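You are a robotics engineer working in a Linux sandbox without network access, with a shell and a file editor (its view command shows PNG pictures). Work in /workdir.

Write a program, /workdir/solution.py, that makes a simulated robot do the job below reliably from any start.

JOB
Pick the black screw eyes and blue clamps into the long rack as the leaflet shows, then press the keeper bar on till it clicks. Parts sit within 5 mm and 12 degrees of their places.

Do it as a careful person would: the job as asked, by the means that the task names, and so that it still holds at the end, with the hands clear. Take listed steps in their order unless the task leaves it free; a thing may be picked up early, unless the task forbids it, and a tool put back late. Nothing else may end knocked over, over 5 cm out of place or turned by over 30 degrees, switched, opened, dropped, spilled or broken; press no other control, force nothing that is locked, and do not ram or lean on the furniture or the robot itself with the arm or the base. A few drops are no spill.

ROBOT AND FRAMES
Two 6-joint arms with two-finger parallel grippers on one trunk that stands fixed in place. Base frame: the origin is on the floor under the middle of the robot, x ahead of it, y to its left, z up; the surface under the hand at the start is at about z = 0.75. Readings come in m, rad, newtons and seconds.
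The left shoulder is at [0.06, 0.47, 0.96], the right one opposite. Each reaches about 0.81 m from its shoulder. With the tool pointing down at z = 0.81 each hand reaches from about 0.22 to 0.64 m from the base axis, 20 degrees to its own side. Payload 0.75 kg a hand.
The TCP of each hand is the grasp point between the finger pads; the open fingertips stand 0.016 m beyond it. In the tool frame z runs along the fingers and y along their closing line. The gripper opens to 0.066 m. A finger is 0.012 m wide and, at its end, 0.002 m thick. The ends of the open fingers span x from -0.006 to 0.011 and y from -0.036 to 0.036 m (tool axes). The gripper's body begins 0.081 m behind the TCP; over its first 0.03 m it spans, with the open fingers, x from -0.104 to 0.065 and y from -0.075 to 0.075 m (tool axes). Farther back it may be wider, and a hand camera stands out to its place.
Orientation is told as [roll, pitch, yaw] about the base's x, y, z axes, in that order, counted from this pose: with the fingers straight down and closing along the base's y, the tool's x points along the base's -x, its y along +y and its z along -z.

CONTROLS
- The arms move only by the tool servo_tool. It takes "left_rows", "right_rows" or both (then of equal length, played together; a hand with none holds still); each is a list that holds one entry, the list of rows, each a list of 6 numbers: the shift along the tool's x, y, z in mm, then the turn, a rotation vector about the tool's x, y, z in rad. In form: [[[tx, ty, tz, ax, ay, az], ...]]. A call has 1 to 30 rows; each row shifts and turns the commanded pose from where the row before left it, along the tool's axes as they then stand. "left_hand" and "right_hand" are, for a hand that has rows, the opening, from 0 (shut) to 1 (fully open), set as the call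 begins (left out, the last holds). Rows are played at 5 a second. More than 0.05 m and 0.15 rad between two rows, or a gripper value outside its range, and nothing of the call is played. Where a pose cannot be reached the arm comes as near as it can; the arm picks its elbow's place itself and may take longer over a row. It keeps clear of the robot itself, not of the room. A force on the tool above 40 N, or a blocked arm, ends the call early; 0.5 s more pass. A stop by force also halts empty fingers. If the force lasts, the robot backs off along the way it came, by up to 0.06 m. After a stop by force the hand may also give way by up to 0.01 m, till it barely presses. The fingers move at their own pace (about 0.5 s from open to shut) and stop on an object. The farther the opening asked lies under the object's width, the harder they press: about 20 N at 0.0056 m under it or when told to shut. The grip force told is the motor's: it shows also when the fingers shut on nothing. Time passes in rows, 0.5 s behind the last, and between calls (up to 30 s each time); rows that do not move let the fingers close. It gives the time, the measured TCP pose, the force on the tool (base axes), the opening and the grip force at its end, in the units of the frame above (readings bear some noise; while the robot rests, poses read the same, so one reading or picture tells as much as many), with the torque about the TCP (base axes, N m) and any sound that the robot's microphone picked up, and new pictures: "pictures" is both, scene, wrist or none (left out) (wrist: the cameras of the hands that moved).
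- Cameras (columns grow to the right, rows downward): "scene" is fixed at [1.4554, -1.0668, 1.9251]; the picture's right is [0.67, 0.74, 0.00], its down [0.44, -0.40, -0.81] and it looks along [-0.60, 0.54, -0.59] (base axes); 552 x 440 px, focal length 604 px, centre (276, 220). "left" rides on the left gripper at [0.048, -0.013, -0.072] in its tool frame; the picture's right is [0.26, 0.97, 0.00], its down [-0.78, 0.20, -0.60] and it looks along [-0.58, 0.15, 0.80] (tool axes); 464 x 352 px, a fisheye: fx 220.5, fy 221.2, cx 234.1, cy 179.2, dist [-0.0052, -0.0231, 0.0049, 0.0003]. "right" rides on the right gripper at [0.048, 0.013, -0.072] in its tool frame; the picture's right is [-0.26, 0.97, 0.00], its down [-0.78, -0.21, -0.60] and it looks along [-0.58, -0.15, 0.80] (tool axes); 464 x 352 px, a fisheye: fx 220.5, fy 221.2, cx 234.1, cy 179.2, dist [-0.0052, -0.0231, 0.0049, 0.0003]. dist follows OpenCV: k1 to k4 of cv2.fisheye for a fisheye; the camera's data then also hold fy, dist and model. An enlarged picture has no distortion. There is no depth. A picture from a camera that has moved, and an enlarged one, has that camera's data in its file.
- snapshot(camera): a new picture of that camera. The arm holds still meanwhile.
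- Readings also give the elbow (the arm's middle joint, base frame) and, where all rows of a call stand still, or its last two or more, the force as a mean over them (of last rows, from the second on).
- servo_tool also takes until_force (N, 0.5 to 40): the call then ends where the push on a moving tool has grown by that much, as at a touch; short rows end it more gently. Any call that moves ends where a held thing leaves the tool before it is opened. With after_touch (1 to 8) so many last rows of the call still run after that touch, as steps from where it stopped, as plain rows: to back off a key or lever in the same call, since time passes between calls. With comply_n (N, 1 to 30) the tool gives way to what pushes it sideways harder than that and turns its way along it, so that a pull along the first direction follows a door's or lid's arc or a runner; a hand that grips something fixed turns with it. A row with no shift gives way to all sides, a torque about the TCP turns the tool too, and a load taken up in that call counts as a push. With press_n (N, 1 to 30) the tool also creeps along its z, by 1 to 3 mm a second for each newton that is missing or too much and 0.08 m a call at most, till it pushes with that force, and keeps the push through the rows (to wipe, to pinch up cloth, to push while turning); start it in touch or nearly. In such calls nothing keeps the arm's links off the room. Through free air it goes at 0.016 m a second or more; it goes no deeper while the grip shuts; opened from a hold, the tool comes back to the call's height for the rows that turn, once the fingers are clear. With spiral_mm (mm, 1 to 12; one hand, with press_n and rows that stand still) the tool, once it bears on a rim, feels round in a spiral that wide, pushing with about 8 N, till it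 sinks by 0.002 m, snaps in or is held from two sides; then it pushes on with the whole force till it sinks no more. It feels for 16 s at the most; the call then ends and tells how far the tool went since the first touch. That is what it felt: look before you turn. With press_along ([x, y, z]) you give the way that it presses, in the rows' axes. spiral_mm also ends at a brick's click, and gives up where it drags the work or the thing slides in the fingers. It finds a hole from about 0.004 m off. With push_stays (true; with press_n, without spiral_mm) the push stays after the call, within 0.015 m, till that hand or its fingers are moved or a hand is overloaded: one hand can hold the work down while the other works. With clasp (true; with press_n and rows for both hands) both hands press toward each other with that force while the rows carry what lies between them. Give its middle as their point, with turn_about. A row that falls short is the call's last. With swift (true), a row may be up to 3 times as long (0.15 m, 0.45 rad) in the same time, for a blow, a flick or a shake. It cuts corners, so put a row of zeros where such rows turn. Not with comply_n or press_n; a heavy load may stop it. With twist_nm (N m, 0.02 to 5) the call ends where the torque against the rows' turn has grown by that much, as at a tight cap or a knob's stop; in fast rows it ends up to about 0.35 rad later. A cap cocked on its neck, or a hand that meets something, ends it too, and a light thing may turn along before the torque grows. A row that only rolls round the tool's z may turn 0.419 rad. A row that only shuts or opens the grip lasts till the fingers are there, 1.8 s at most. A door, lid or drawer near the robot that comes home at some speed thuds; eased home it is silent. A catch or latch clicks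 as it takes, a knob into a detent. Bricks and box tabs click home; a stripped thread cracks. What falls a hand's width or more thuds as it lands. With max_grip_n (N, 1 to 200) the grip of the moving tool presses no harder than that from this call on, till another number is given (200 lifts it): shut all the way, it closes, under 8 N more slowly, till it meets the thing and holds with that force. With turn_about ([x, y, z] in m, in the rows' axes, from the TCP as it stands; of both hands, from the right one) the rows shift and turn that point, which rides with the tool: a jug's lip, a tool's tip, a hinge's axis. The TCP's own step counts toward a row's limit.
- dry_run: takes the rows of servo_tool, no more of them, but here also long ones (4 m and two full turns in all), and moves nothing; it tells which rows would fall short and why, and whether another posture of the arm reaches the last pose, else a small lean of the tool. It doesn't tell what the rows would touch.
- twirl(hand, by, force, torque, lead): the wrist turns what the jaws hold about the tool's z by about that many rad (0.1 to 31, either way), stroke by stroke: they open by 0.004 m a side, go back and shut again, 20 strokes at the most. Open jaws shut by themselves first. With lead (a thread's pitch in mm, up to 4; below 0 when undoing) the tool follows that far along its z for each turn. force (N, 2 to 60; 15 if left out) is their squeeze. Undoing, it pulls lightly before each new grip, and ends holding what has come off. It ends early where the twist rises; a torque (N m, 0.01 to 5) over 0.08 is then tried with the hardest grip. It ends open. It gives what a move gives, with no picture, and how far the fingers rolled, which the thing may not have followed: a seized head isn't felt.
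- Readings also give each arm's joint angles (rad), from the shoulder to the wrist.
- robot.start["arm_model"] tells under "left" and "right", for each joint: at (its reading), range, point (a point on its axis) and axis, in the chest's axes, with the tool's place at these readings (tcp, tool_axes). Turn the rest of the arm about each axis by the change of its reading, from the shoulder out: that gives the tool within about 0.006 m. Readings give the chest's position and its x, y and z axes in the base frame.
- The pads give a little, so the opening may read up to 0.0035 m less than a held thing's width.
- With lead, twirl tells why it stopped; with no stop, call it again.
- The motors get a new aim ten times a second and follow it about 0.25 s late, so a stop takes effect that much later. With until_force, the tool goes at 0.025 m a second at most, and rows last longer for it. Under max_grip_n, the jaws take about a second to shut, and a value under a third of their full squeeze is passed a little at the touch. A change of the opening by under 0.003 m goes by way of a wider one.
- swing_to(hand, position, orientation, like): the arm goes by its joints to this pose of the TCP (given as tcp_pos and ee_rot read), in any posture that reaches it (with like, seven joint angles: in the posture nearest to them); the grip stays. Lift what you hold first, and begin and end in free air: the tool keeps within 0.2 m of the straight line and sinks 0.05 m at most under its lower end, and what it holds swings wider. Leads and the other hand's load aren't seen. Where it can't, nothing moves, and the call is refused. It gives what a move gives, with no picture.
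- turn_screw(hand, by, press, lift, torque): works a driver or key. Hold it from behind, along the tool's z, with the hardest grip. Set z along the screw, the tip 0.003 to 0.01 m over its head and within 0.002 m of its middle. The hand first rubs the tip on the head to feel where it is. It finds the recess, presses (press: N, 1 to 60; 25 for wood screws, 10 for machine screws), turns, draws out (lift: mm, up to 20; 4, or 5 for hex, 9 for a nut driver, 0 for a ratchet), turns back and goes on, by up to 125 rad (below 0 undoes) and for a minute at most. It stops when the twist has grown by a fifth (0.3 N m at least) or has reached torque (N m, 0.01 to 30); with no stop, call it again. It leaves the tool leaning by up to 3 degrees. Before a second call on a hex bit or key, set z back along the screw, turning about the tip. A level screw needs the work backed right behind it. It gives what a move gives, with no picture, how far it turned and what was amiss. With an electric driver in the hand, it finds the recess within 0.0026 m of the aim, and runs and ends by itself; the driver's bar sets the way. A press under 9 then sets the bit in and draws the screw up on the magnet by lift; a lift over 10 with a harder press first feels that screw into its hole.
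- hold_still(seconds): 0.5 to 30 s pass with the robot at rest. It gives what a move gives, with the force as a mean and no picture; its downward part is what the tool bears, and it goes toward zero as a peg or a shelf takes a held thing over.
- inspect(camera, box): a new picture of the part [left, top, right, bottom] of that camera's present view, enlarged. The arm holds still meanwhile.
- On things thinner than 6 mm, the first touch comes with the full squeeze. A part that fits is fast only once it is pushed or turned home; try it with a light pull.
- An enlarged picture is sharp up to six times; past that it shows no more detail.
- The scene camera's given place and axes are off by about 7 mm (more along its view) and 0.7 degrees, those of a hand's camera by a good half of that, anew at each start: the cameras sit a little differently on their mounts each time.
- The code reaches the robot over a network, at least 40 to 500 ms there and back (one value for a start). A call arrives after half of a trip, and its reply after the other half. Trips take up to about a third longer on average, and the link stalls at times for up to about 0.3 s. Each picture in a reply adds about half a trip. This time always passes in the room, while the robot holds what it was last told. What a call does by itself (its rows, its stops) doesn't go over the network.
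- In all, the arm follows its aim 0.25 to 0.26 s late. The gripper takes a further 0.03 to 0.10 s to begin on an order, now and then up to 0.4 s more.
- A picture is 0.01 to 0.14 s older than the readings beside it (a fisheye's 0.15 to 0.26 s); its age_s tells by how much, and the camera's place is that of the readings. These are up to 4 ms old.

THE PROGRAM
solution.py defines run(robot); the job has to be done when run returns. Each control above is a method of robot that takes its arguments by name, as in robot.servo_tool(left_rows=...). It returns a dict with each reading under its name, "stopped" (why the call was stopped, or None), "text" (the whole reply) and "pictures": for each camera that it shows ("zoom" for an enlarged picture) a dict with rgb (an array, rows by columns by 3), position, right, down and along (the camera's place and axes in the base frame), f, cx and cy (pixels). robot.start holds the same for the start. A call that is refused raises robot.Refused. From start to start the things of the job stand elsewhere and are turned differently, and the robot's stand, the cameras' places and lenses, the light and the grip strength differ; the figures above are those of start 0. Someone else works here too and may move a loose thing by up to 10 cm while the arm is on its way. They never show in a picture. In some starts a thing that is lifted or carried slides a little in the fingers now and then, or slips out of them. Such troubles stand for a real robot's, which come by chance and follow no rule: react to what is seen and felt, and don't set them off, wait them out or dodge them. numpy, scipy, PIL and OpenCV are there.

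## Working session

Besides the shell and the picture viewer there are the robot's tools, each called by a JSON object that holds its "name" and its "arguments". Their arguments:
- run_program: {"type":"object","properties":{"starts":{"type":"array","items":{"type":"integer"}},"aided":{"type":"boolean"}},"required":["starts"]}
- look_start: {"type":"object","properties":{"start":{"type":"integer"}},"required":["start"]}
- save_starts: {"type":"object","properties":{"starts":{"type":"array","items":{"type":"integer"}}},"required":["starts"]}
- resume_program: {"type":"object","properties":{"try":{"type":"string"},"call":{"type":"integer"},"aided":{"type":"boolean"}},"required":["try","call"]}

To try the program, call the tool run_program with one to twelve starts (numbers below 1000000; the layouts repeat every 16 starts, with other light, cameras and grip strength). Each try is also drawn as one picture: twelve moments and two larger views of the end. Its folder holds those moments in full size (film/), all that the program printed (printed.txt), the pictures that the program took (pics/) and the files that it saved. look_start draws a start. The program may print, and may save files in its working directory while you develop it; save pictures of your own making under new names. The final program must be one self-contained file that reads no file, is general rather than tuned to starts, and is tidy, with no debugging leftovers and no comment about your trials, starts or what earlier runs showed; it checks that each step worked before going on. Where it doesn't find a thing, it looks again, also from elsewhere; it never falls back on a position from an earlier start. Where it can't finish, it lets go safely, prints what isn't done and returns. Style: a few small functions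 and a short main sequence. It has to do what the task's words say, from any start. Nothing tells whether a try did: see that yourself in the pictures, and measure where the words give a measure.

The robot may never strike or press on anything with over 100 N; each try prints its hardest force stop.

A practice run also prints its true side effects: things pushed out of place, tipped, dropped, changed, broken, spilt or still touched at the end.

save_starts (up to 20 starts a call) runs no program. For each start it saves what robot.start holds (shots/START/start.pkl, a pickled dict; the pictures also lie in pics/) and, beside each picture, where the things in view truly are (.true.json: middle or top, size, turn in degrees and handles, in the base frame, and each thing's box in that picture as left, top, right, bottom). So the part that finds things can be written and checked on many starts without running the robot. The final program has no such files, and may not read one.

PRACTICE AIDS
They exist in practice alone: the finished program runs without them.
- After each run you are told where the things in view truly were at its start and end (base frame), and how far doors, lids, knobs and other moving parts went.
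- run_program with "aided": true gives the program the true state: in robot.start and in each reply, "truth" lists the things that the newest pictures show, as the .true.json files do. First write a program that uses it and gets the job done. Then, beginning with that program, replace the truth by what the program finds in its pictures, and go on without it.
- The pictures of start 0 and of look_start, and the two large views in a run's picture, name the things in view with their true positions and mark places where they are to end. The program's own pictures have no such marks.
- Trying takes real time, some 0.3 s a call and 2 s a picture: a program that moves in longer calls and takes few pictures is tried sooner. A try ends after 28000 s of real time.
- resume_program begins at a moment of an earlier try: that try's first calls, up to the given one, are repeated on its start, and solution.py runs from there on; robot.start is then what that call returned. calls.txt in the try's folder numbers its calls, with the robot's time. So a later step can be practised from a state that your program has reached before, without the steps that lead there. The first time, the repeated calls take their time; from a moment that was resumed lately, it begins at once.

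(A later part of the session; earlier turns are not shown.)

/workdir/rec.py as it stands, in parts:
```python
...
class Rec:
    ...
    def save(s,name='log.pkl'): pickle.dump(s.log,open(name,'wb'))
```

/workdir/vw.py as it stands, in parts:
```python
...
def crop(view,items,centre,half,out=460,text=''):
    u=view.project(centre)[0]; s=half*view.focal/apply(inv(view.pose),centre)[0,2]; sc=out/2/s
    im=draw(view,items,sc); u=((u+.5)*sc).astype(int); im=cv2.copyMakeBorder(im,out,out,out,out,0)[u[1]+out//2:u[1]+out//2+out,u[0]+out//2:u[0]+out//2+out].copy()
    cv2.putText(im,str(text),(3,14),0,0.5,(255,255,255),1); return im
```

{"name": "run_program", "arguments": {"starts": [100,101,102,103,104,105,106,107,108,109,110,111], "aided": false}}

```text
start 100: the program ran to its end; ended at 540 s after 313 calls; force stops 0; side effects: none; picture: runs/024_start100/film.png
truly, at the start (base frame, m): peg rack middle [0.438, 0.08, 0.789], turned -90.0 degrees; black screw eye middle [0.26, 0.114, 0.753], turned -86.0 degrees; black screw eye middle [0.306, 0.209, 0.764], turned 31.0 degrees; black screw eye middle [0.283, -0.1, 0.764], turned 74.0 degrees; blue spring clamp middle [0.519, -0.114, 0.756], turned -101.0 degrees; blue spring clamp middle [0.334, 0.283, 0.767], turned -162.0 degrees; blue spring clamp middle [0.295, -0.188, 0.767], turned 47.0 degrees; keeper bar middle [0.474, 0.0, 0.775], turned -90.0 degrees; clamp lever middle [0.308, -0.198, 0.767], turned to -0.0 degrees (shut 0.0, open 27.0); clamp lever middle [0.329, 0.298, 0.767], turned to -0.0 degrees (shut 0.0, open 27.0); clamp lever middle [0.505, -0.113, 0.763], turned to -0.0 degrees (shut 0.0, open 27.0); test pad middle [0.39, 0.08, 0.755], turned -90.0 degrees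; clamp tray middle [0.562, 0.31, 0.766], turned -90.0 degrees; rack leaflet middle [0.372, -0.46, 0.883], turned -85.0 degrees; screw eye middle [0.696, -0.167, 0.793], turned -75.0 degrees; spring clamp middle [0.698, -0.06, 0.796], turned 60.0 degrees
truly, at the end (base frame, m): peg rack middle [0.437, 0.081, 0.789], turned -89.0 degrees; black screw eye middle [0.437, 0.122, 0.778], turned 180.0 degrees; black screw eye middle [0.438, 0.169, 0.778], turned 179.0 degrees; black screw eye middle [0.437, 0.216, 0.778], turned 180.0 degrees; blue spring clamp middle [0.42, 0.012, 0.773], turned 1.0 degrees; blue spring clamp middle [0.419, 0.069, 0.773], turned 1.0 degrees; blue spring clamp middle [0.422, -0.041, 0.773], turned 1.0 degrees; keeper bar middle [0.462, 0.169, 0.815], turned -89.0 degrees; rack leaflet middle [0.372, -0.46, 0.883], turned -85.0 degrees
truly, parts that move: clamp lever turns from 0 (shut) to 27 (open) degrees: -0 at the start, -0 to -0 on the way, -0 at the end; clamp lever turns from 0 (shut) to 27 (open) degrees: -0 at the start, -0 to -0 on the way, -0 at the end; clamp lever turns from 0 (shut) to 27 (open) degrees: -0 at the start, -0 to -0 on the way, -0 at the end; clamp lever turns from 0 (shut) to 27 (open) degrees: -0 at the start, -0 to -0 on the way, -0 at the end; clamp lever turns from 0 (shut) to 27 (open) degrees: -0 at the start, -0 to -0 on the way, -0 at the end; clamp lever turns from 0 (shut) to 27 (open) degrees: -0 at the start, -0 to -0 on the way, -0 at the end; clamp lever turns from 0 (shut) to 27 (open) degrees: -0 at the start, -0 to -0 on the way, -0 at the end; clamp lever turns from 0 (shut) to 27 (open) degrees: -0 at the start, -0 to -0 on the way, -0 at the end
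The rack is filled and the keeper bar is on.

start 101: the program ran to its end; ended at 508 s after 308 calls; force stops 0; side effects: none; picture: runs/024_start101/film.png
truly, at the start (base frame, m): peg rack middle [0.427, 0.17, 0.789], turned -88.0 degrees; black screw eye middle [0.31, 0.431, 0.764], turned 106.0 degrees; black screw eye middle [0.301, 0.307, 0.764], turned -67.0 degrees; black screw eye middle [0.281, 0.059, 0.764], turned -47.0 degrees; blue spring clamp middle [0.412, -0.03, 0.767], turned 22.0 degrees; blue spring clamp middle [0.292, -0.043, 0.767], turned 5.0 degrees; blue spring clamp middle [0.343, -0.098, 0.767], turned 150.0 degrees; keeper bar middle [0.465, 0.091, 0.775], turned -88.0 degrees; clamp lever middle [0.294, -0.059, 0.767], turned to -0.0 degrees (shut 0.0, open 27.0); clamp lever middle [0.35, -0.083, 0.767], turned to -0.0 degrees (shut 0.0, open 27.0); clamp lever middle [0.418, -0.045, 0.767], turned to -0.0 degrees (shut 0.0, open 27.0); test pad middle [0.379, 0.169, 0.755], turned -88.0 degrees; clamp tray middle [0.562, 0.41, 0.766], turned -90.0 degrees; rack leaflet middle [0.373, -0.385, 0.883], turned -91.0 degrees; eye tray middle [0.562, 0.565, 0.766], turned -90.0 degrees
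truly, at the end (base frame, m): peg rack middle [0.424, 0.17, 0.789], turned -88.0 degrees; black screw eye middle [0.421, 0.305, 0.778], turned -179.0 degrees; black screw eye middle [0.422, 0.258, 0.778], turned -178.0 degrees; black screw eye middle [0.423, 0.211, 0.778], turned -179.0 degrees; blue spring clamp middle [0.407, 0.156, 0.773], turned 2.0 degrees; blue spring clamp middle [0.407, 0.104, 0.773], turned 2.0 degrees; blue spring clamp middle [0.411, 0.046, 0.773], turned 3.0 degrees; keeper bar middle [0.446, 0.259, 0.815], turned -88.0 degrees; rack leaflet middle [0.373, -0.385, 0.883], turned -91.0 degrees
truly, parts that move: clamp lever turns from 0 (shut) to 27 (open) degrees: -0 at the start, -0 to -0 on the way, -0 at the end; clamp lever turns from 0 (shut) to 27 (open) degrees: -0 at the start, -0 to -0 on the way, -0 at the end; clamp lever turns from 0 (shut) to 27 (open) degrees: -0 at the start, -0 to -0 on the way, -0 at the end; clamp lever turns from 0 (shut) to 27 (open) degrees: -0 at the start, -0 to -0 on the way, -0 at the end; clamp lever turns from 0 (shut) to 27 (open) degrees: -0 at the start, -0 to -0 on the way, -0 at the end; clamp lever turns from 0 (shut) to 27 (open) degrees: -0 at the start, -0 to -0 on the way, -0 at the end; clamp lever turns from 0 (shut) to 27 (open) degrees: -0 at the start, -0 to -0 on the way, -0 at the end; clamp lever turns from 0 (shut) to 27 (open) degrees: -0 at the start, -0 to -0 on the way, -0 at the end
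The rack is filled and the keeper bar is on.

start 102: the program ran to its end; ended at 658 s after 374 calls; force stops 0; side effects: none; picture: runs/024_start102/film.png
truly, at the start (base frame, m): peg rack middle [0.488, 0.03, 0.789], turned -90.0 degrees; black screw eye middle [0.481, 0.258, 0.764], turned -15.0 degrees; black screw eye middle [0.33, 0.217, 0.764], turned 22.0 degrees; black screw eye middle [0.333, -0.092, 0.765], turned 27.0 degrees; blue spring clamp middle [0.35, 0.011, 0.767], turned 15.0 degrees; blue spring clamp middle [0.44, 0.39, 0.756], turned 41.0 degrees; blue spring clamp middle [0.513, -0.22, 0.767], turned 119.0 degrees; keeper bar middle [0.524, -0.05, 0.775], turned -90.0 degrees; clamp lever middle [0.355, -0.004, 0.767], turned to -0.0 degrees (shut 0.0, open 27.0); clamp lever middle [0.526, -0.211, 0.767], turned to -0.0 degrees (shut 0.0, open 27.0); test pad middle [0.44, 0.03, 0.755], turned -90.0 degrees; rack leaflet middle [0.446, -0.495, 0.883], turned -92.0 degrees
truly, at the end (base frame, m): peg rack middle [0.487, 0.03, 0.789], turned -90.0 degrees; black screw eye middle [0.487, 0.165, 0.778], turned 179.0 degrees; black screw eye middle [0.488, 0.119, 0.778], turned 179.0 degrees; black screw eye middle [0.488, 0.072, 0.778], turned 180.0 degrees; blue spring clamp middle [0.471, -0.038, 0.773], turned 1.0 degrees; blue spring clamp middle [0.47, 0.018, 0.773], turned 0.0 degrees; keeper bar middle [0.513, 0.119, 0.815], turned 91.0 degrees; rack leaflet middle [0.446, -0.495, 0.883], turned -92.0 degrees
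truly, parts that move: clamp lever turns from 0 (shut) to 27 (open) degrees: -0 at the start, -0 to -0 on the way, -0 at the end; clamp lever turns from 0 (shut) to 27 (open) degrees: -0 at the start, -0 to -0 on the way, -0 at the end; clamp lever turns from 0 (shut) to 27 (open) degrees: -0 at the start, -0 to -0 on the way, -0 at the end; clamp lever turns from 0 (shut) to 27 (open) degrees: -0 at the start, -0 to -0 on the way, -0 at the end; clamp lever turns from 0 (shut) to 27 (open) degrees: -0 at the start, -0 to -0 on the way, -0 at the end; clamp lever turns from 0 (shut) to 27 (open) degrees: -0 at the start, -0 to -0 on the way, -0 at the end; clamp lever turns from 0 (shut) to 27 (open) degrees: -0 at the start, -0 to -0 on the way, -0 at the end; clamp lever turns from 0 (shut) to 27 (open) degrees: -0 at the start, -0 to -0 on the way, -0 at the end
The rack is filled and the keeper bar is on.

start 103: the program ran to its end; ended at 370 s after 248 calls; force stops 0; side effects: test clamp is still touched; picture: runs/024_start103/film.png
truly, at the start (base frame, m): peg rack middle [0.448, -0.074, 0.789], turned -87.0 degrees; black screw eye middle [0.384, 0.273, 0.759], turned 155.0 degrees; black screw eye middle [0.295, 0.161, 0.764], turned -100.0 degrees; black screw eye middle [0.332, -0.089, 0.764], turned 75.0 degrees; blue spring clamp middle [0.342, -0.289, 0.767], turned -79.0 degrees; blue spring clamp middle [0.268, 0.047, 0.768], turned -96.0 degrees; blue spring clamp middle [0.275, -0.138, 0.764], turned -79.0 degrees; keeper bar middle [0.523, -0.133, 0.758], turned -93.0 degrees; clamp lever middle [0.269, 0.05, 0.752], turned to -0.0 degrees (shut 0.0, open 27.0); test pad middle [0.39, -0.02, 0.755], turned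 -90.0 degrees; clamp lever middle [0.327, -0.293, 0.767], turned to -0.0 degrees (shut 0.0, open 27.0); clamp lever middle [0.262, -0.14, 0.756], turned to -0.0 degrees (shut 0.0, open 27.0); clamp tray middle [0.562, 0.21, 0.766], turned -90.0 degrees; rack leaflet middle [0.399, -0.563, 0.883], turned -92.0 degrees; eye tray middle [0.562, 0.365, 0.766], turned -90.0 degrees; screw eye middle [0.696, -0.267, 0.793], turned -74.0 degrees
truly, at the end (base frame, m): peg rack middle [0.447, -0.074, 0.789], turned -87.0 degrees; black screw eye middle [0.444, 0.015, 0.778], turned -178.0 degrees; black screw eye middle [0.443, 0.061, 0.778], turned -179.0 degrees; black screw eye middle [0.447, -0.033, 0.778], turned -178.0 degrees; blue spring clamp middle [0.342, -0.289, 0.767], turned -79.0 degrees; blue spring clamp middle [0.268, 0.047, 0.768], turned -96.0 degrees; blue spring clamp middle [0.279, -0.137, 0.783], turned -81.0 degrees; keeper bar middle [0.523, -0.133, 0.758], turned -93.0 degrees; clamp lever middle [0.265, -0.14, 0.775], turned to -0.0 degrees (shut 0.0, open 27.0); test pad middle [0.39, -0.02, 0.755], turned -90.0 degrees; clamp lever middle [0.269, 0.05, 0.752], turned to -0.0 degrees (shut 0.0, open 27.0); clamp lever middle [0.327, -0.292, 0.767], turned to -0.0 degrees (shut 0.0, open 27.0); spring clamp middle [0.697, -0.16, 0.796], turned 60.0 degrees; clamp tray middle [0.562, 0.21, 0.766], turned -90.0 degrees; screw eye middle [0.696, -0.267, 0.793], turned -74.0 degrees; clamp lever middle [0.712, -0.167, 0.796], turned to -0.0 degrees (shut 0.0, open 27.0)
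truly, parts that move: clamp lever turns from 0 (shut) to 27 (open) degrees: -0 at the start, -0 to -0 on the way, -0 at the end; clamp lever turns from 0 (shut) to 27 (open) degrees: -0 at the start, -0 to -0 on the way, -0 at the end; clamp lever turns from 0 (shut) to 27 (open) degrees: -0 at the start, -0 to -0 on the way, -0 at the end; clamp lever turns from 0 (shut) to 27 (open) degrees: -0 at the start, -0 to -0 on the way, -0 at the end; clamp lever turns from 0 (shut) to 27 (open) degrees: -0 at the start, -0 to -0 on the way, -0 at the end; clamp lever turns from 0 (shut) to 27 (open) degrees: -0 at the start, -0 to -0 on the way, -0 at the end; clamp lever turns from 0 (shut) to 27 (open) degrees: -0 at the start, -0 to -0 on the way, -0 at the end; clamp lever turns from 0 (shut) to 27 (open) degrees: -0 at the start, -0 to -0 on the way, -0 at the end
Setback: the blue clamp does not go into its seat.
Setback: the right arm was stopped: out of reach.
Setback: the right arm was stopped: out of reach.
Setback: the right arm was stopped: out of reach.
Setback: the right arm was stopped: out of reach.
Setback: the right arm was stopped: out of reach.
Setback: the right arm was stopped: out of reach.
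Not done: 3 x blue clamp, 1 x keeper bar.

start 104: the program ran to its end; ended at 591 s after 345 calls; force stops 0; side effects: none; picture: runs/024_start104/film.png
truly, at the start (base frame, m): peg rack middle [0.438, 0.18, 0.789], turned -90.0 degrees; black screw eye middle [0.441, 0.449, 0.764], turned 52.0 degrees; black screw eye middle [0.309, 0.409, 0.764], turned -98.0 degrees; black screw eye middle [0.464, -0.095, 0.764], turned 170.0 degrees; blue spring clamp middle [0.31, 0.039, 0.767], turned -176.0 degrees; blue spring clamp middle [0.307, 0.193, 0.767], turned 34.0 degrees; blue spring clamp middle [0.358, -0.077, 0.767], turned -1.0 degrees; keeper bar middle [0.475, 0.1, 0.775], turned -90.0 degrees; clamp lever middle [0.358, -0.093, 0.767], turned to -0.0 degrees (shut 0.0, open 27.0); clamp lever middle [0.308, 0.054, 0.767], turned to -0.0 degrees (shut 0.0, open 27.0); clamp lever middle [0.316, 0.18, 0.767], turned to -0.0 degrees (shut 0.0, open 27.0); test pad middle [0.39, 0.18, 0.755], turned -90.0 degrees; rack leaflet middle [0.381, -0.387, 0.883], turned -92.0 degrees; screw eye middle [0.696, -0.067, 0.793], turned -75.0 degrees; clamp tray middle [0.562, 0.41, 0.766], turned -90.0 degrees; spring clamp middle [0.697, 0.04, 0.796], turned 60.0 degrees
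truly, at the end (base frame, m): peg rack middle [0.434, 0.181, 0.789], turned -90.0 degrees; black screw eye middle [0.434, 0.27, 0.778], turned 179.0 degrees; black screw eye middle [0.435, 0.223, 0.778], turned 180.0 degrees; black screw eye middle [0.436, 0.316, 0.778], turned 179.0 degrees; blue spring clamp middle [0.415, 0.168, 0.773], turned 0.0 degrees; blue spring clamp middle [0.417, 0.114, 0.773], turned 0.0 degrees; blue spring clamp middle [0.417, 0.058, 0.773], turned 0.0 degrees; keeper bar middle [0.46, 0.269, 0.815], turned -90.0 degrees; rack leaflet middle [0.381, -0.387, 0.883], turned -92.0 degrees
truly, parts that move: clamp lever turns from 0 (shut) to 27 (open) degrees: -0 at the start, -0 to -0 on the way, -0 at the end; clamp lever turns from 0 (shut) to 27 (open) degrees: -0 at the start, -0 to -0 on the way, -0 at the end; clamp lever turns from 0 (shut) to 27 (open) degrees: -0 at the start, -0 to -0 on the way, -0 at the end; clamp lever turns from 0 (shut) to 27 (open) degrees: -0 at the start, -0 to -0 on the way, -0 at the end; clamp lever turns from 0 (shut) to 27 (open) degrees: -0 at the start, -0 to -0 on the way, -0 at the end; clamp lever turns from 0 (shut) to 27 (open) degrees: -0 at the start, -0 to -0 on the way, -0 at the end; clamp lever turns from 0 (shut) to 27 (open) degrees: -0 at the start, -0 to -0 on the way, -0 at the end; clamp lever turns from 0 (shut) to 27 (open) degrees: -0 at the start, -0 to -0 on the way, -0 at the end
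The rack is filled and the keeper bar is on.

start 105: the program ran to its end; ended at 603 s after 318 calls; force stops 0; side effects: none; picture: runs/024_start105/film.png
truly, at the start (base frame, m): peg rack middle [0.438, 0.13, 0.789], turned -90.0 degrees; black screw eye middle [0.332, 0.256, 0.764], turned 141.0 degrees; black screw eye middle [0.377, 0.474, 0.753], turned 6.0 degrees; black screw eye middle [0.307, 0.086, 0.764], turned -47.0 degrees; blue spring clamp middle [0.417, -0.12, 0.767], turned -171.0 degrees; blue spring clamp middle [0.329, -0.092, 0.767], turned -90.0 degrees; blue spring clamp middle [0.487, -0.086, 0.767], turned -28.0 degrees; keeper bar middle [0.475, 0.05, 0.775], turned -90.0 degrees; clamp lever middle [0.313, -0.093, 0.767], turned to -0.0 degrees (shut 0.0, open 27.0); clamp lever middle [0.414, -0.105, 0.767], turned to -0.0 degrees (shut 0.0, open 27.0); clamp lever middle [0.481, -0.101, 0.767], turned to -0.0 degrees (shut 0.0, open 27.0); test pad middle [0.39, 0.13, 0.755], turned -90.0 degrees; clamp tray middle [0.562, 0.36, 0.766], turned -90.0 degrees; rack leaflet middle [0.4, -0.419, 0.883], turned -94.0 degrees; screw eye middle [0.696, -0.116, 0.793], turned -74.0 degrees; eye tray middle [0.562, 0.515, 0.766], turned -90.0 degrees
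truly, at the end (base frame, m): peg rack middle [0.437, 0.131, 0.789], turned -89.0 degrees; black screw eye middle [0.436, 0.219, 0.778], turned -179.0 degrees; black screw eye middle [0.434, 0.266, 0.778], turned -179.0 degrees; black screw eye middle [0.438, 0.173, 0.778], turned -179.0 degrees; blue spring clamp middle [0.42, 0.064, 0.773], turned 2.0 degrees; blue spring clamp middle [0.421, 0.009, 0.773], turned 0.0 degrees; blue spring clamp middle [0.418, 0.118, 0.773], turned 0.0 degrees; keeper bar middle [0.461, 0.219, 0.815], turned -88.0 degrees; rack leaflet middle [0.4, -0.419, 0.883], turned -94.0 degrees
truly, parts that move: clamp lever turns from 0 (shut) to 27 (open) degrees: -0 at the start, -0 to -0 on the way, -0 at the end; clamp lever turns from 0 (shut) to 27 (open) degrees: -0 at the start, -0 to -0 on the way, -0 at the end; clamp lever turns from 0 (shut) to 27 (open) degrees: -0 at the start, -0 to -0 on the way, -0 at the end; clamp lever turns from 0 (shut) to 27 (open) degrees: -0 at the start, -0 to -0 on the way, -0 at the end; clamp lever turns from 0 (shut) to 27 (open) degrees: -0 at the start, -0 to -0 on the way, -0 at the end; clamp lever turns from 0 (shut) to 27 (open) degrees: -0 at the start, -0 to -0 on the way, -0 at the end; clamp lever turns from 0 (shut) to 27 (open) degrees: -0 at the start, -0 to -0 on the way, -0 at the end; clamp lever turns from 0 (shut) to 27 (open) degrees: -0 at the start, -0 to -0 on the way, -0 at the end
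The rack is filled and the keeper bar is on.

start 106: the program ran to its end; ended at 534 s after 336 calls; force stops 0; side effects: none; picture: runs/024_start106/film.png
truly, at the start (base frame, m): peg rack middle [0.388, 0.08, 0.789], turned -90.0 degrees; black screw eye middle [0.381, 0.308, 0.764], turned -15.0 degrees; black screw eye middle [0.297, 0.29, 0.764], turned 99.0 degrees; black screw eye middle [0.21, -0.09, 0.753], turned 81.0 degrees; blue spring clamp middle [0.225, 0.036, 0.756], turned -82.0 degrees; blue spring clamp middle [0.264, 0.146, 0.767], turned -89.0 degrees; blue spring clamp middle [0.296, 0.06, 0.767], turned -105.0 degrees; keeper bar middle [0.425, 0.0, 0.775], turned -90.0 degrees; clamp lever middle [0.281, 0.064, 0.767], turned to -0.0 degrees (shut 0.0, open 27.0); test pad middle [0.34, 0.08, 0.755], turned -90.0 degrees; clamp lever middle [0.209, 0.033, 0.756], turned to -0.0 degrees (shut 0.0, open 27.0); clamp lever middle [0.249, 0.145, 0.767], turned to -0.0 degrees (shut 0.0, open 27.0); spring clamp middle [0.647, -0.06, 0.796], turned 60.0 degrees; clamp lever middle [0.662, -0.067, 0.796], turned to -0.0 degrees (shut 0.0, open 27.0); clamp tray middle [0.512, 0.31, 0.766], turned -90.0 degrees; screw eye middle [0.646, -0.167, 0.793], turned -75.0 degrees
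truly, at the end (base frame, m): peg rack middle [0.388, 0.08, 0.789], turned -90.0 degrees; black screw eye middle [0.388, 0.216, 0.778], turned 179.0 degrees; black screw eye middle [0.389, 0.169, 0.778], turned 179.0 degrees; black screw eye middle [0.39, 0.12, 0.778], turned 180.0 degrees; blue spring clamp middle [0.372, -0.042, 0.773], turned 1.0 degrees; blue spring clamp middle [0.371, 0.066, 0.773], turned -1.0 degrees; blue spring clamp middle [0.372, 0.013, 0.773], turned 0.0 degrees; keeper bar middle [0.414, 0.168, 0.815], turned -90.0 degrees; rack leaflet middle [0.328, -0.478, 0.883], turned -90.0 degrees
truly, parts that move: clamp lever turns from 0 (shut) to 27 (open) degrees: -0 at the start, -0 to -0 on the way, -0 at the end; clamp lever turns from 0 (shut) to 27 (open) degrees: -0 at the start, -0 to -0 on the way, -0 at the end; clamp lever turns from 0 (shut) to 27 (open) degrees: -0 at the start, -0 to -0 on the way, -0 at the end; clamp lever turns from 0 (shut) to 27 (open) degrees: -0 at the start, -0 to -0 on the way, -0 at the end; clamp lever turns from 0 (shut) to 27 (open) degrees: -0 at the start, -0 to -0 on the way, -0 at the end; clamp lever turns from 0 (shut) to 27 (open) degrees: -0 at the start, -0 to -0 on the way, -0 at the end; clamp lever turns from 0 (shut) to 27 (open) degrees: -0 at the start, -0 to -0 on the way, -0 at the end; clamp lever turns from 0 (shut) to 27 (open) degrees: -0 at the start, -0 to -0 on the way, -0 at the end
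The rack is filled and the keeper bar is on.

start 107: the program ran to its end; ended at 487 s after 318 calls; force stops 0; side effects: none; picture: runs/024_start107/film.png
truly, at the start (base frame, m): peg rack middle [0.438, 0.08, 0.789], turned -90.0 degrees; black screw eye middle [0.431, 0.425, 0.753], turned -37.0 degrees; black screw eye middle [0.327, 0.223, 0.764], turned 41.0 degrees; black screw eye middle [0.268, -0.015, 0.758], turned 106.0 degrees; blue spring clamp middle [0.381, -0.167, 0.767], turned -69.0 degrees; blue spring clamp middle [0.254, 0.355, 0.756], turned 116.0 degrees; blue spring clamp middle [0.276, 0.115, 0.766], turned -153.0 degrees; keeper bar middle [0.475, 0.0, 0.775], turned -90.0 degrees; clamp lever middle [0.366, -0.174, 0.767], turned to -0.0 degrees (shut 0.0, open 27.0); clamp lever middle [0.267, 0.363, 0.763], turned to -0.0 degrees (shut 0.0, open 27.0); test pad middle [0.39, 0.08, 0.755], turned -90.0 degrees; clamp tray middle [0.562, 0.31, 0.766], turned -90.0 degrees; clamp lever middle [0.269, 0.129, 0.763], turned to -0.0 degrees (shut 0.0, open 27.0); eye tray middle [0.562, 0.465, 0.766], turned -90.0 degrees; spring clamp middle [0.697, -0.059, 0.796], turned 60.0 degrees; screw eye middle [0.696, -0.166, 0.793], turned -74.0 degrees
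truly, at the end (base frame, m): peg rack middle [0.437, 0.08, 0.789], turned -89.0 degrees; black screw eye middle [0.436, 0.216, 0.778], turned -180.0 degrees; black screw eye middle [0.436, 0.169, 0.778], turned -179.0 degrees; black screw eye middle [0.438, 0.121, 0.778], turned 180.0 degrees; blue spring clamp middle [0.421, 0.014, 0.773], turned 2.0 degrees; blue spring clamp middle [0.419, 0.068, 0.773], turned 1.0 degrees; keeper bar middle [0.461, 0.169, 0.815], turned -89.0 degrees; rack leaflet middle [0.39, -0.457, 0.883], turned -88.0 degrees
truly, parts that move: clamp lever turns from 0 (shut) to 27 (open) degrees: -0 at the start, -0 to -0 on the way, -0 at the end; clamp lever turns from 0 (shut) to 27 (open) degrees: -0 at the start, -0 to -0 on the way, -0 at the end; clamp lever turns from 0 (shut) to 27 (open) degrees: -0 at the start, -0 to -0 on the way, -0 at the end; clamp lever turns from 0 (shut) to 27 (open) degrees: -0 at the start, -0 to -0 on the way, -0 at the end; clamp lever turns from 0 (shut) to 27 (open) degrees: -0 at the start, -0 to -0 on the way, -0 at the end; clamp lever turns from 0 (shut) to 27 (open) degrees: -0 at the start, -0 to -0 on the way, -0 at the end; clamp lever turns from 0 (shut) to 27 (open) degrees: -0 at the start, -0 to -0 on the way, -0 at the end; clamp lever turns from 0 (shut) to 27 (open) degrees: -0 at the start, -0 to -0 on the way, -0 at the end
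The rack is filled and the keeper bar is on.

start 108: the program ran to its end; ended at 753 s after 442 calls; force stops 0; side effects: none; picture: runs/024_start108/film.png
truly, at the start (base frame, m): peg rack middle [0.538, 0.13, 0.789], turned -90.0 degrees; black screw eye middle [0.414, 0.116, 0.764], turned -21.0 degrees; black screw eye middle [0.391, 0.301, 0.764], turned -98.0 degrees; black screw eye middle [0.488, -0.146, 0.764], turned -176.0 degrees; blue spring clamp middle [0.366, -0.098, 0.752], turned 103.0 degrees; blue spring clamp middle [0.395, 0.394, 0.767], turned 7.0 degrees; blue spring clamp middle [0.513, -0.085, 0.767], turned -101.0 degrees; keeper bar middle [0.575, 0.05, 0.775], turned -90.0 degrees; clamp lever middle [0.365, -0.093, 0.767], turned to -0.0 degrees (shut 0.0, open 27.0); clamp lever middle [0.498, -0.083, 0.767], turned to -0.0 degrees (shut 0.0, open 27.0); clamp lever middle [0.398, 0.378, 0.767], turned to -0.0 degrees (shut 0.0, open 27.0); test pad middle [0.49, 0.13, 0.755], turned -90.0 degrees; rack leaflet middle [0.497, -0.423, 0.883], turned -99.0 degrees; clamp tray middle [0.662, 0.36, 0.766], turned -90.0 degrees
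truly, at the end (base frame, m): peg rack middle [0.537, 0.13, 0.789], turned -90.0 degrees; black screw eye middle [0.539, 0.172, 0.778], turned 179.0 degrees; black screw eye middle [0.538, 0.218, 0.778], turned 179.0 degrees; black screw eye middle [0.537, 0.266, 0.778], turned 179.0 degrees; blue spring clamp middle [0.521, -0.008, 0.773], turned 1.0 degrees; blue spring clamp middle [0.519, 0.118, 0.773], turned 0.0 degrees; blue spring clamp middle [0.518, 0.064, 0.773], turned 0.0 degrees; keeper bar middle [0.563, 0.218, 0.815], turned -90.0 degrees; rack leaflet middle [0.497, -0.423, 0.883], turned -99.0 degrees
truly, parts that move: clamp lever turns from 0 (shut) to 27 (open) degrees: -0 at the start, -0 to -0 on the way, -0 at the end; clamp lever turns from 0 (shut) to 27 (open) degrees: -0 at the start, -0 to -0 on the way, -0 at the end; clamp lever turns from 0 (shut) to 27 (open) degrees: -0 at the start, -0 to -0 on the way, -0 at the end; clamp lever turns from 0 (shut) to 27 (open) degrees: -0 at the start, -0 to -0 on the way, -0 at the end; clamp lever turns from 0 (shut) to 27 (open) degrees: -0 at the start, -0 to -0 on the way, -0 at the end; clamp lever turns from 0 (shut) to 27 (open) degrees: -0 at the start, -0 to -0 on the way, -0 at the end; clamp lever turns from 0 (shut) to 27 (open) degrees: -0 at the start, -0 to -0 on the way, -0 at the end; clamp lever turns from 0 (shut) to 27 (open) degrees: -0 at the start, -0 to -0 on the way, -0 at the end
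Setback: a blue clamp is no longer where it was.
The rack is filled and the keeper bar is on.

start 109: the program ran to its end; ended at 614 s after 305 calls; force stops 0; side effects: none; picture: runs/024_start109/film.png
truly, at the start (base frame, m): peg rack middle [0.382, 0.028, 0.789], turned -89.0 degrees; black screw eye middle [0.295, 0.326, 0.76], turned 56.0 degrees; black screw eye middle [0.272, 0.227, 0.764], turned -10.0 degrees; black screw eye middle [0.275, -0.019, 0.764], turned 123.0 degrees; blue spring clamp middle [0.415, -0.194, 0.767], turned 100.0 degrees; blue spring clamp middle [0.377, 0.234, 0.767], turned 96.0 degrees; blue spring clamp middle [0.25, -0.137, 0.767], turned 113.0 degrees; keeper bar middle [0.419, -0.052, 0.775], turned -89.0 degrees; clamp lever middle [0.43, -0.19, 0.767], turned to -0.0 degrees (shut 0.0, open 27.0); test pad middle [0.334, 0.027, 0.755], turned -89.0 degrees; clamp lever middle [0.264, -0.13, 0.767], turned to -0.0 degrees (shut 0.0, open 27.0); clamp lever middle [0.393, 0.236, 0.767], turned to -0.0 degrees (shut 0.0, open 27.0); clamp tray middle [0.512, 0.26, 0.766], turned -90.0 degrees; screw eye middle [0.646, -0.217, 0.793], turned -75.0 degrees; spring clamp middle [0.647, -0.11, 0.796], turned 60.0 degrees; clamp lever middle [0.662, -0.117, 0.796], turned to -0.0 degrees (shut 0.0, open 27.0)
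truly, at the end (base frame, m): peg rack middle [0.38, 0.025, 0.789], turned -89.0 degrees; black screw eye middle [0.381, 0.16, 0.778], turned 180.0 degrees; black screw eye middle [0.382, 0.066, 0.778], turned -178.0 degrees; black screw eye middle [0.382, 0.113, 0.778], turned -179.0 degrees; blue spring clamp middle [0.363, -0.096, 0.773], turned 1.0 degrees; blue spring clamp middle [0.365, -0.044, 0.773], turned 0.0 degrees; blue spring clamp middle [0.363, 0.013, 0.773], turned 1.0 degrees; keeper bar middle [0.406, 0.113, 0.815], turned -89.0 degrees; rack leaflet middle [0.348, -0.527, 0.883], turned -96.0 degrees
truly, parts that move: clamp lever turns from 0 (shut) to 27 (open) degrees: -0 at the start, -0 to -0 on the way, -0 at the end; clamp lever turns from 0 (shut) to 27 (open) degrees: -0 at the start, -0 to -0 on the way, -0 at the end; clamp lever turns from 0 (shut) to 27 (open) degrees: -0 at the start, -0 to -0 on the way, -0 at the end; clamp lever turns from 0 (shut) to 27 (open) degrees: -0 at the start, -0 to -0 on the way, -0 at the end; clamp lever turns from 0 (shut) to 27 (open) degrees: -0 at the start, -0 to -0 on the way, -0 at the end; clamp lever turns from 0 (shut) to 27 (open) degrees: -0 at the start, -0 to -0 on the way, -0 at the end; clamp lever turns from 0 (shut) to 27 (open) degrees: -0 at the start, -0 to -0 on the way, -0 at the end; clamp lever turns from 0 (shut) to 27 (open) degrees: -0 at the start, -0 to -0 on the way, -0 at the end
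The rack is filled and the keeper bar is on.

start 110: the program ran to its end; ended at 674 s after 367 calls; force stops 0; side effects: none; picture: runs/024_start110/film.png
truly, at the start (base frame, m): peg rack middle [0.421, 0.005, 0.789], turned -89.0 degrees; black screw eye middle [0.339, 0.288, 0.763], turned -88.0 degrees; black screw eye middle [0.414, 0.281, 0.764], turned 109.0 degrees; black screw eye middle [0.319, -0.006, 0.764], turned 60.0 degrees; blue spring clamp middle [0.267, -0.175, 0.767], turned 88.0 degrees; blue spring clamp middle [0.273, 0.083, 0.767], turned -148.0 degrees; blue spring clamp middle [0.341, -0.228, 0.767], turned -47.0 degrees; keeper bar middle [0.459, -0.075, 0.775], turned -89.0 degrees; clamp lever middle [0.283, -0.174, 0.767], turned to -0.0 degrees (shut 0.0, open 27.0); clamp lever middle [0.33, -0.24, 0.767], turned to -0.0 degrees (shut 0.0, open 27.0); clamp lever middle [0.264, 0.096, 0.767], turned to -0.0 degrees (shut 0.0, open 27.0); test pad middle [0.373, 0.004, 0.755], turned -89.0 degrees; clamp tray middle [0.562, 0.21, 0.766], turned -90.0 degrees
truly, at the end (base frame, m): peg rack middle [0.42, 0.005, 0.789], turned -89.0 degrees; black screw eye middle [0.419, 0.14, 0.778], turned 180.0 degrees; black screw eye middle [0.421, 0.094, 0.778], turned -180.0 degrees; black screw eye middle [0.422, 0.046, 0.778], turned 180.0 degrees; blue spring clamp middle [0.403, -0.064, 0.773], turned 1.0 degrees; blue spring clamp middle [0.403, -0.008, 0.773], turned 0.0 degrees; blue spring clamp middle [0.405, -0.117, 0.773], turned 2.0 degrees; keeper bar middle [0.445, 0.093, 0.815], turned 91.0 degrees; rack leaflet middle [0.383, -0.575, 0.883], turned -85.0 degrees
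truly, parts that move: clamp lever turns from 0 (shut) to 27 (open) degrees: -0 at the start, -0 to -0 on the way, -0 at the end; clamp lever turns from 0 (shut) to 27 (open) degrees: -0 at the start, -0 to -0 on the way, -0 at the end; clamp lever turns from 0 (shut) to 27 (open) degrees: -0 at the start, -0 to -0 on the way, -0 at the end; clamp lever turns from 0 (shut) to 27 (open) degrees: -0 at the start, -0 to -0 on the way, -0 at the end; clamp lever turns from 0 (shut) to 27 (open) degrees: -0 at the start, -0 to -0 on the way, -0 at the end; clamp lever turns from 0 (shut) to 27 (open) degrees: -0 at the start, -0 to -0 on the way, -0 at the end; clamp lever turns from 0 (shut) to 27 (open) degrees: -0 at the start, -0 to -0 on the way, -0 at the end; clamp lever turns from 0 (shut) to 27 (open) degrees: -0 at the start, -0 to -0 on the way, -0 at the end
The rack is filled and the keeper bar is on.

start 111: the program ran to its end; ended at 565 s after 344 calls; force stops 0; side effects: none; picture: runs/024_start111/film.png
truly, at the start (base frame, m): peg rack middle [0.388, 0.077, 0.789], turned -91.0 degrees; black screw eye middle [0.29, 0.302, 0.764], turned -170.0 degrees; black screw eye middle [0.277, 0.172, 0.764], turned -94.0 degrees; black screw eye middle [0.225, -0.074, 0.764], turned -113.0 degrees; blue spring clamp middle [0.302, -0.112, 0.767], turned -2.0 degrees; blue spring clamp middle [0.388, 0.291, 0.767], turned -1.0 degrees; blue spring clamp middle [0.246, -0.202, 0.767], turned 103.0 degrees; keeper bar middle [0.423, -0.05, 0.775], turned -90.0 degrees; clamp lever middle [0.389, 0.275, 0.767], turned to -0.0 degrees (shut 0.0, open 27.0); clamp tray middle [0.512, 0.26, 0.766], turned -90.0 degrees; test pad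 middle [0.34, 0.03, 0.755], turned -90.0 degrees; clamp lever middle [0.302, -0.128, 0.767], turned to -0.0 degrees (shut 0.0, open 27.0); clamp lever middle [0.261, -0.198, 0.767], turned to -0.0 degrees (shut 0.0, open 27.0); eye tray middle [0.512, 0.415, 0.766], turned -90.0 degrees
truly, at the end (base frame, m): peg rack middle [0.387, 0.077, 0.789], turned -91.0 degrees; black screw eye middle [0.39, 0.166, 0.778], turned 178.0 degrees; black screw eye middle [0.391, 0.213, 0.778], turned 178.0 degrees; black screw eye middle [0.39, 0.119, 0.778], turned 179.0 degrees; blue spring clamp middle [0.369, 0.01, 0.773], turned -1.0 degrees; blue spring clamp middle [0.37, 0.066, 0.773], turned -1.0 degrees; blue spring clamp middle [0.369, -0.043, 0.773], turned -1.0 degrees; keeper bar middle [0.414, 0.165, 0.815], turned -91.0 degrees; rack leaflet middle [0.325, -0.491, 0.883], turned -89.0 degrees
truly, parts that move: clamp lever turns from 0 (shut) to 27 (open) degrees: -0 at the start, -0 to -0 on the way, -0 at the end; clamp lever turns from 0 (shut) to 27 (open) degrees: -0 at the start, -0 to -0 on the way, -0 at the end; clamp lever turns from 0 (shut) to 27 (open) degrees: -0 at the start, -0 to -0 on the way, -0 at the end; clamp lever turns from 0 (shut) to 27 (open) degrees: -0 at the start, -0 to -0 on the way, -0 at the end; clamp lever turns from 0 (shut) to 27 (open) degrees: -0 at the start, -0 to -0 on the way, -0 at the end; clamp lever turns from 0 (shut) to 27 (open) degrees: -0 at the start, -0 to -0 on the way, -0 at the end; clamp lever turns from 0 (shut) to 27 (open) degrees: -0 at the start, -0 to -0 on the way, -0 at the end; clamp lever turns from 0 (shut) to 27 (open) degrees: -0 at the start, -0 to -0 on the way, -0 at the end
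The rack is filled and the keeper bar is on.
```

View /workdir/runs/024_start103/film.png

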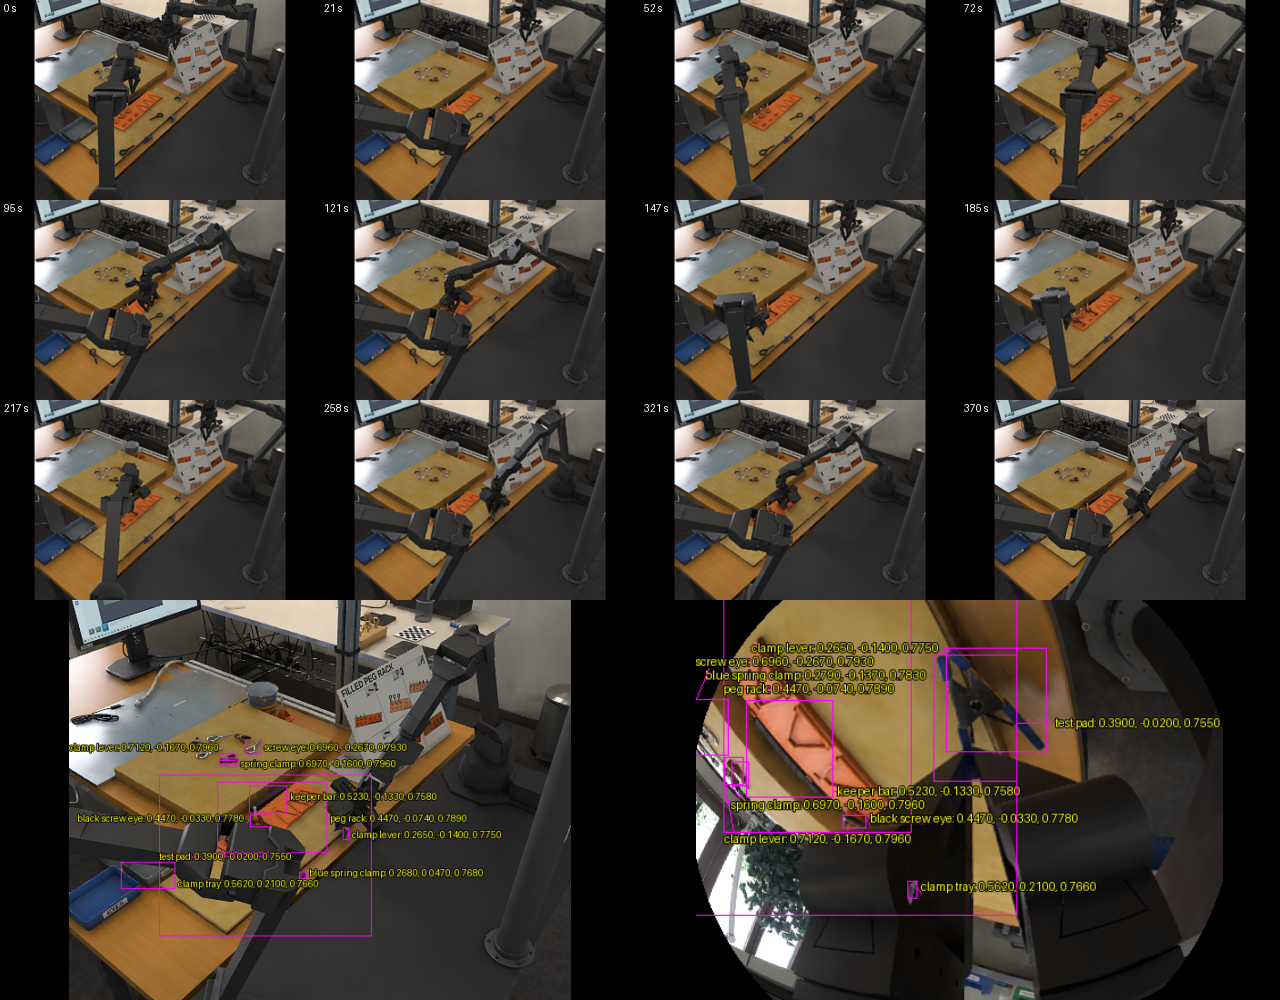

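```bash
cd /workdir && ls runs/024_start103 runs/024_start103/film; ls runs/024_start103/pics | tail -30; tail -70 runs/024_start103/calls.txt | cut -c1-330
```

```text
runs/024_start103:
calls.txt
film
film.png
pics
printed.txt
solution.py

runs/024_start103/film:
00_0s.png
01_21s.png
02_52s.png
03_72s.png
04_95s.png
05_121s.png
06_147s.png
07_185s.png
08_217s.png
09_258s.png
10_321s.png
11_370s.png
208_zoom.json
208_zoom.png
213_zoom.json
213_zoom.png
220_zoom.json
220_zoom.png
225_zoom.json
225_zoom.png
232_zoom.json
232_zoom.png
239_zoom.json
239_zoom.png
243_zoom.json
243_zoom.png
247_zoom.json
247_zoom.png
252_zoom.json
252_zoom.png
256_zoom.json
256_zoom.png
262_zoom.json
262_zoom.png
267_zoom.json
267_zoom.png
272_zoom.json
272_zoom.png
278_zoom.json
278_zoom.png
283_zoom.json
283_zoom.png
179 272.4 s servo_tool
180 273.7 s servo_tool
181 274.9 s servo_tool
182 275.0 s inspect
183 277.2 s servo_tool
184 278.2 s servo_tool
185 280.2 s servo_tool
186 281.3 s servo_tool
187 282.3 s servo_tool
188 283.7 s servo_tool
189 283.7 s inspect
190 286.0 s servo_tool
191 288.0 s servo_tool
192 289.1 s servo_tool
193 289.2 s inspect
194 291.4 s servo_tool
195 293.4 s servo_tool
196 294.4 s servo_tool
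197 295.5 s servo_tool
198 296.5 s servo_tool
199 297.7 s servo_tool
200 297.7 s inspect
201 300.0 s servo_tool
202 301.9 s servo_tool
203 303.1 s servo_tool
204 304.1 s servo_tool
205 305.4 s servo_tool
206 305.5 s inspect
207 307.9 s servo_tool
208 309.9 s servo_tool
209 311.1 s servo_tool
210 311.1 s inspect
211 313.4 s servo_tool
212 315.4 s servo_tool
213 316.5 s servo_tool
214 316.6 s inspect
215 318.8 s servo_tool
216 320.8 s servo_tool
217 322.0 s servo_tool
218 322.0 s inspect
219 323.1 s servo_tool
220 327.1 s servo_tool
221 330.9 s servo_tool
222 330.9 s inspect
223 333.4 s servo_tool
224 334.4 s servo_tool
225 337.6 s servo_tool
226 338.7 s servo_tool
227 338.8 s inspect
228 340.6 s servo_tool
229 341.6 s servo_tool
230 344.8 s servo_tool
231 346.0 s servo_tool
232 346.0 s inspect
233 347.9 s servo_tool
234 348.9 s servo_tool
235 352.0 s servo_tool
236 353.2 s servo_tool
237 353.2 s inspect
238 355.1 s servo_tool
239 356.1 s servo_tool
240 359.2 s servo_tool
241 360.4 s servo_tool
242 360.5 s inspect
243 362.4 s servo_tool
244 363.3 s servo_tool
245 366.5 s servo_tool
246 367.7 s servo_tool
247 367.7 s inspect
248 369.6 s servo_tool
```

```bash
cd /workdir && python - <<'E'
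from PIL import Image
ims=[Image.open(f'runs/024_start{k}/film.png').crop((60,600,580,1000)) for k in (102,107,108)]
W=Image.new('RGB',(520*3,400))
for i,m in enumerate(ims): W.paste(m,(520*i,0))
W.save('tmp/ends.png')
E
for k in 102 107 108; do ls runs/024_start$k/pics | grep png | tail -32 | tr '\n' ' '; echo; done; cat dev.py; cat rec.py; cat brief.sh
```

```text
317_zoom.png 319_zoom.png 323_zoom.png 325_zoom.png 329_zoom.png 331_zoom.png 336_zoom.png 338_zoom.png 341_zoom.png 346_zoom.png 349_zoom.png 356_zoom.png 358_zoom.png 363_zoom.png 365_zoom.png 367_zoom.png 369_zoom.png 371_zoom.png 373_zoom.png 375_zoom.png 377_zoom.png 379_zoom.png 381_zoom.png 385_zoom.png 387_zoom.png 391_zoom.png 393_zoom.png 396_zoom.png 402_zoom.png 404_zoom.png 406_zoom.png 410_zoom.png 
256_zoom.png 261_zoom.png 266_zoom.png 269_zoom.png 273_zoom.png 275_zoom.png 279_zoom.png 284_zoom.png 286_zoom.png 288_zoom.png 295_zoom.png 300_zoom.png 302_zoom.png 307_zoom.png 309_zoom.png 311_zoom.png 313_zoom.png 315_zoom.png 317_zoom.png 319_zoom.png 321_zoom.png 323_zoom.png 325_zoom.png 328_zoom.png 330_zoom.png 332_zoom.png 334_zoom.png 337_zoom.png 342_zoom.png 344_zoom.png 347_zoom.png 351_zoom.png 
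391_zoom.png 393_zoom.png 400_zoom.png 402_zoom.png 404_zoom.png 406_zoom.png 412_zoom.png 417_zoom.png 420_zoom.png 422_zoom.png 427_zoom.png 433_zoom.png 435_zoom.png 439_zoom.png 441_zoom.png 443_zoom.png 445_zoom.png 447_zoom.png 449_zoom.png 451_zoom.png 453_zoom.png 455_zoom.png 458_zoom.png 460_zoom.png 462_zoom.png 464_zoom.png 466_zoom.png 469_zoom.png 474_zoom.png 476_zoom.png 478_zoom.png 483_zoom.png 

_out=None; _depth=[0]; _robot=[None]; FITS=[]
def say(*a):
    if _out: print(f'[{len(_robot[0].log)-1}]'+' '*_depth[0],*a,file=_out,flush=True)
def fmt(v):
    if isinstance(v,np.ndarray) and v.shape==(4,4):
        T=v if v[2,2]>-0.3 else v@DOWN
        return '<%.1f %.1f %.1f|%.1f %.1f %.1f>'%(*T[:3,3],*Rotation.from_matrix(T[:3,:3]).as_euler('ZYX',degrees=True))
    if isinstance(v,Thing): return v.kind.name.split()[-1]+fmt(v.pose)
    if isinstance(v,Kind): return v.name.split()[-1]
    if isinstance(v,Arm): return v.side[0].upper()
    if isinstance(v,Fit): return 'fit%s n%.0f s%.2f'%(fmt(v.pose),v.matched,v.share)
    if isinstance(v,Plan): return 'plan inf' if v.cost>1e9 else 'plan %.1f %s grip%s to%s'%(v.cost,fmt(v.arm),fmt(v.grip['tool']@FINGERTIP@turn(X,np.pi)),fmt(v.target))
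    if isinstance(v,(bool,np.bool_,str,int)) or v is None: return str(v)
    if isinstance(v,float): return '%.2f'%v
    if isinstance(v,np.ndarray) and v.size<7: return str(v.round(1))
    return ''
def trace(name,after=None,enter=False):
    if name not in globals(): return
    f=globals()[name]
    def g(*a,**k):
        if enter: say(name,*filter(None,map(fmt,a)))
        _depth[0]+=1; t=time.process_time(); n=len(_robot[0].log)
        try: r=f(*a,**k)
        except Failed as e: say(name,'FAILED',e); raise
        finally: _depth[0]-=1
        t=time.process_time()-t
        if after or not enter: say(name,after(r,a,len(_robot[0].log)-n) if after else fmt(r),'cpu%.0f'%t if t>2 else '')
        return r
    globals()[name]=g
_fit=fit; _best=best_fit; _inbest=[0]
def fit(model,guess,views,*a,**k):
    r=_fit(model,guess,views,*a,**k)
    if not _inbest[0]: FITS.append((len(_robot[0].log)-1,model,r,[(v,v.pose) for v in views])); del FITS[:-KEEP]
    return r
def best_fit(model,guesses,views,*a):
    _inbest[0]=1; r=_best(model,guesses,views,*a); _inbest[0]=0; FITS.append((len(_robot[0].log)-1,model,r,[(v,v.pose) for v in views])); return r
_plainer=plainer; _pl=['']
def plainer(a,b):
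    r=_plainer(a,b); _pl[0]='%s n%.0f/%.0f s%.2f/%.2f'%('plain' if r is a else 'FREE',a.matched,b.matched,a.share,b.share); _pl[1:]=[r]; return r
KEEP=100
def last(i=-1): return 'n%.0f s%.2f'%(FITS[i][2].matched,FITS[i][2].share)
for n in ('transfer','pick','insert','calibrate','survey','let_go','set_down','free_hands'): trace(n,enter=True)
trace('plan_with'); trace('press_home',lambda r,a,n:f'{r} x{n} '); trace('misfit',lambda r,a,n:'%.2f %.1f %s'%(r,0,fmt(shift(z=a[0].kind.heights[2])@inv(a[1])@a[0].pose)))
trace('examine',lambda r,a,n:f'{fmt(a[1])} seated={a[2].seated} {fmt(inv(a[0].rack)@a[2].pose)}')
trace('identify',lambda r,a,n:f'{fmt(a[0])} {fmt(a[1])} {"NO" if r is None else "ok"} {fmt(_pl[1].pose)} {_pl[0]}')
trace('settle',lambda r,a,n:f'{r} x{n} z{a[1][2,3]:.0f} {fmt(((a[0].tool-a[1])@FINGERTIP)[:3,3])}')
trace('check_hold',lambda r,a,n:f'w{a[1].width:.1f} grip{fmt(inv(a[1].hold)@FINGERTIP@turn(X,np.pi))} {_pl[0]} rack {_learned[0]}')
trace('find_rack',lambda r,a,n:fmt(a[0].rack)+last())
trace('find_furniture',lambda r,a,n:' '.join(k+fmt(v[0] if k!='leaflet' else v[0]@shift(z=25)@inv(PANEL)) for k,v in a[0].furniture.items() if k in('leaflet','pad','foam')))
_learn=Cell.learn; _learned=['']
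def learn(self,arm,view,model,where):
    global cell
    cell=self; a=inv(self.rack)@arm.tool; del FITS[:]; r=_learn(self,arm,view,model,where); f=max(x[2] for x in FITS)
    d=(inv(self.rack)@arm.tool-a)[:3,3]; _learned[0]='%s n%.0f s%.2f'%(r,f.matched,f.share)
    if (r and norm(d)>3) or (not r and f.matched/max(f.share,1e-3)>100): say('learn',fmt(arm),len(FITS),_learned[0],fmt(d))
    return r
Cell.learn=learn
_run=run
def print(*a,**k):
    import builtins
    if 'file' not in k: say('PRINT',*a)
    builtins.print(*a,**k)
def run(robot): dev(robot,_run)
def dev(robot,body,out='out.txt'):
    global _out
    live=not hasattr(type(robot),'replay'); robot=_robot[0]=Rec(robot) if live else robot; _out=open(out,'w')
    try: body(robot)
    except Exception: say(traceback.format_exc()); print('EXC',traceback.format_exc()[-300:]) if live else 0
    finally:
        if live: robot.save()


import pickle, time, traceback
class Rec:
    def __init__(s,robot): s.robot=robot; s.log=[('start',{},robot.start)]; s.start=robot.start; s.Refused=robot.Refused
    def __getattr__(s,n):
        def f(**k):
            r=getattr(s.robot,n)(**k); c=dict(r); c['pictures']={a:{x:y for x,y in p.items() if x!='rgb'} for a,p in r.get('pictures',{}).items()}
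            s.log.append((n,k,c)); return r
        return f
    def save(s,name='log.pkl'): pickle.dump(s.log,open(name,'wb'))
#!/bin/bash
# brief.sh RUN [from to] [pattern to drop]
awk -v a=${2:-0} -v b=${3:-99999} '{n=substr($1,2)+0; if(n>=a&&n<=b)print}' runs/$1/out.txt | grep -v "${4:-settle\|identify\|check_hold\|let_go\|insert \|pick \|misfit}" | sed 's/plan_with //; s/  */ /g' | cut -c1-135
```

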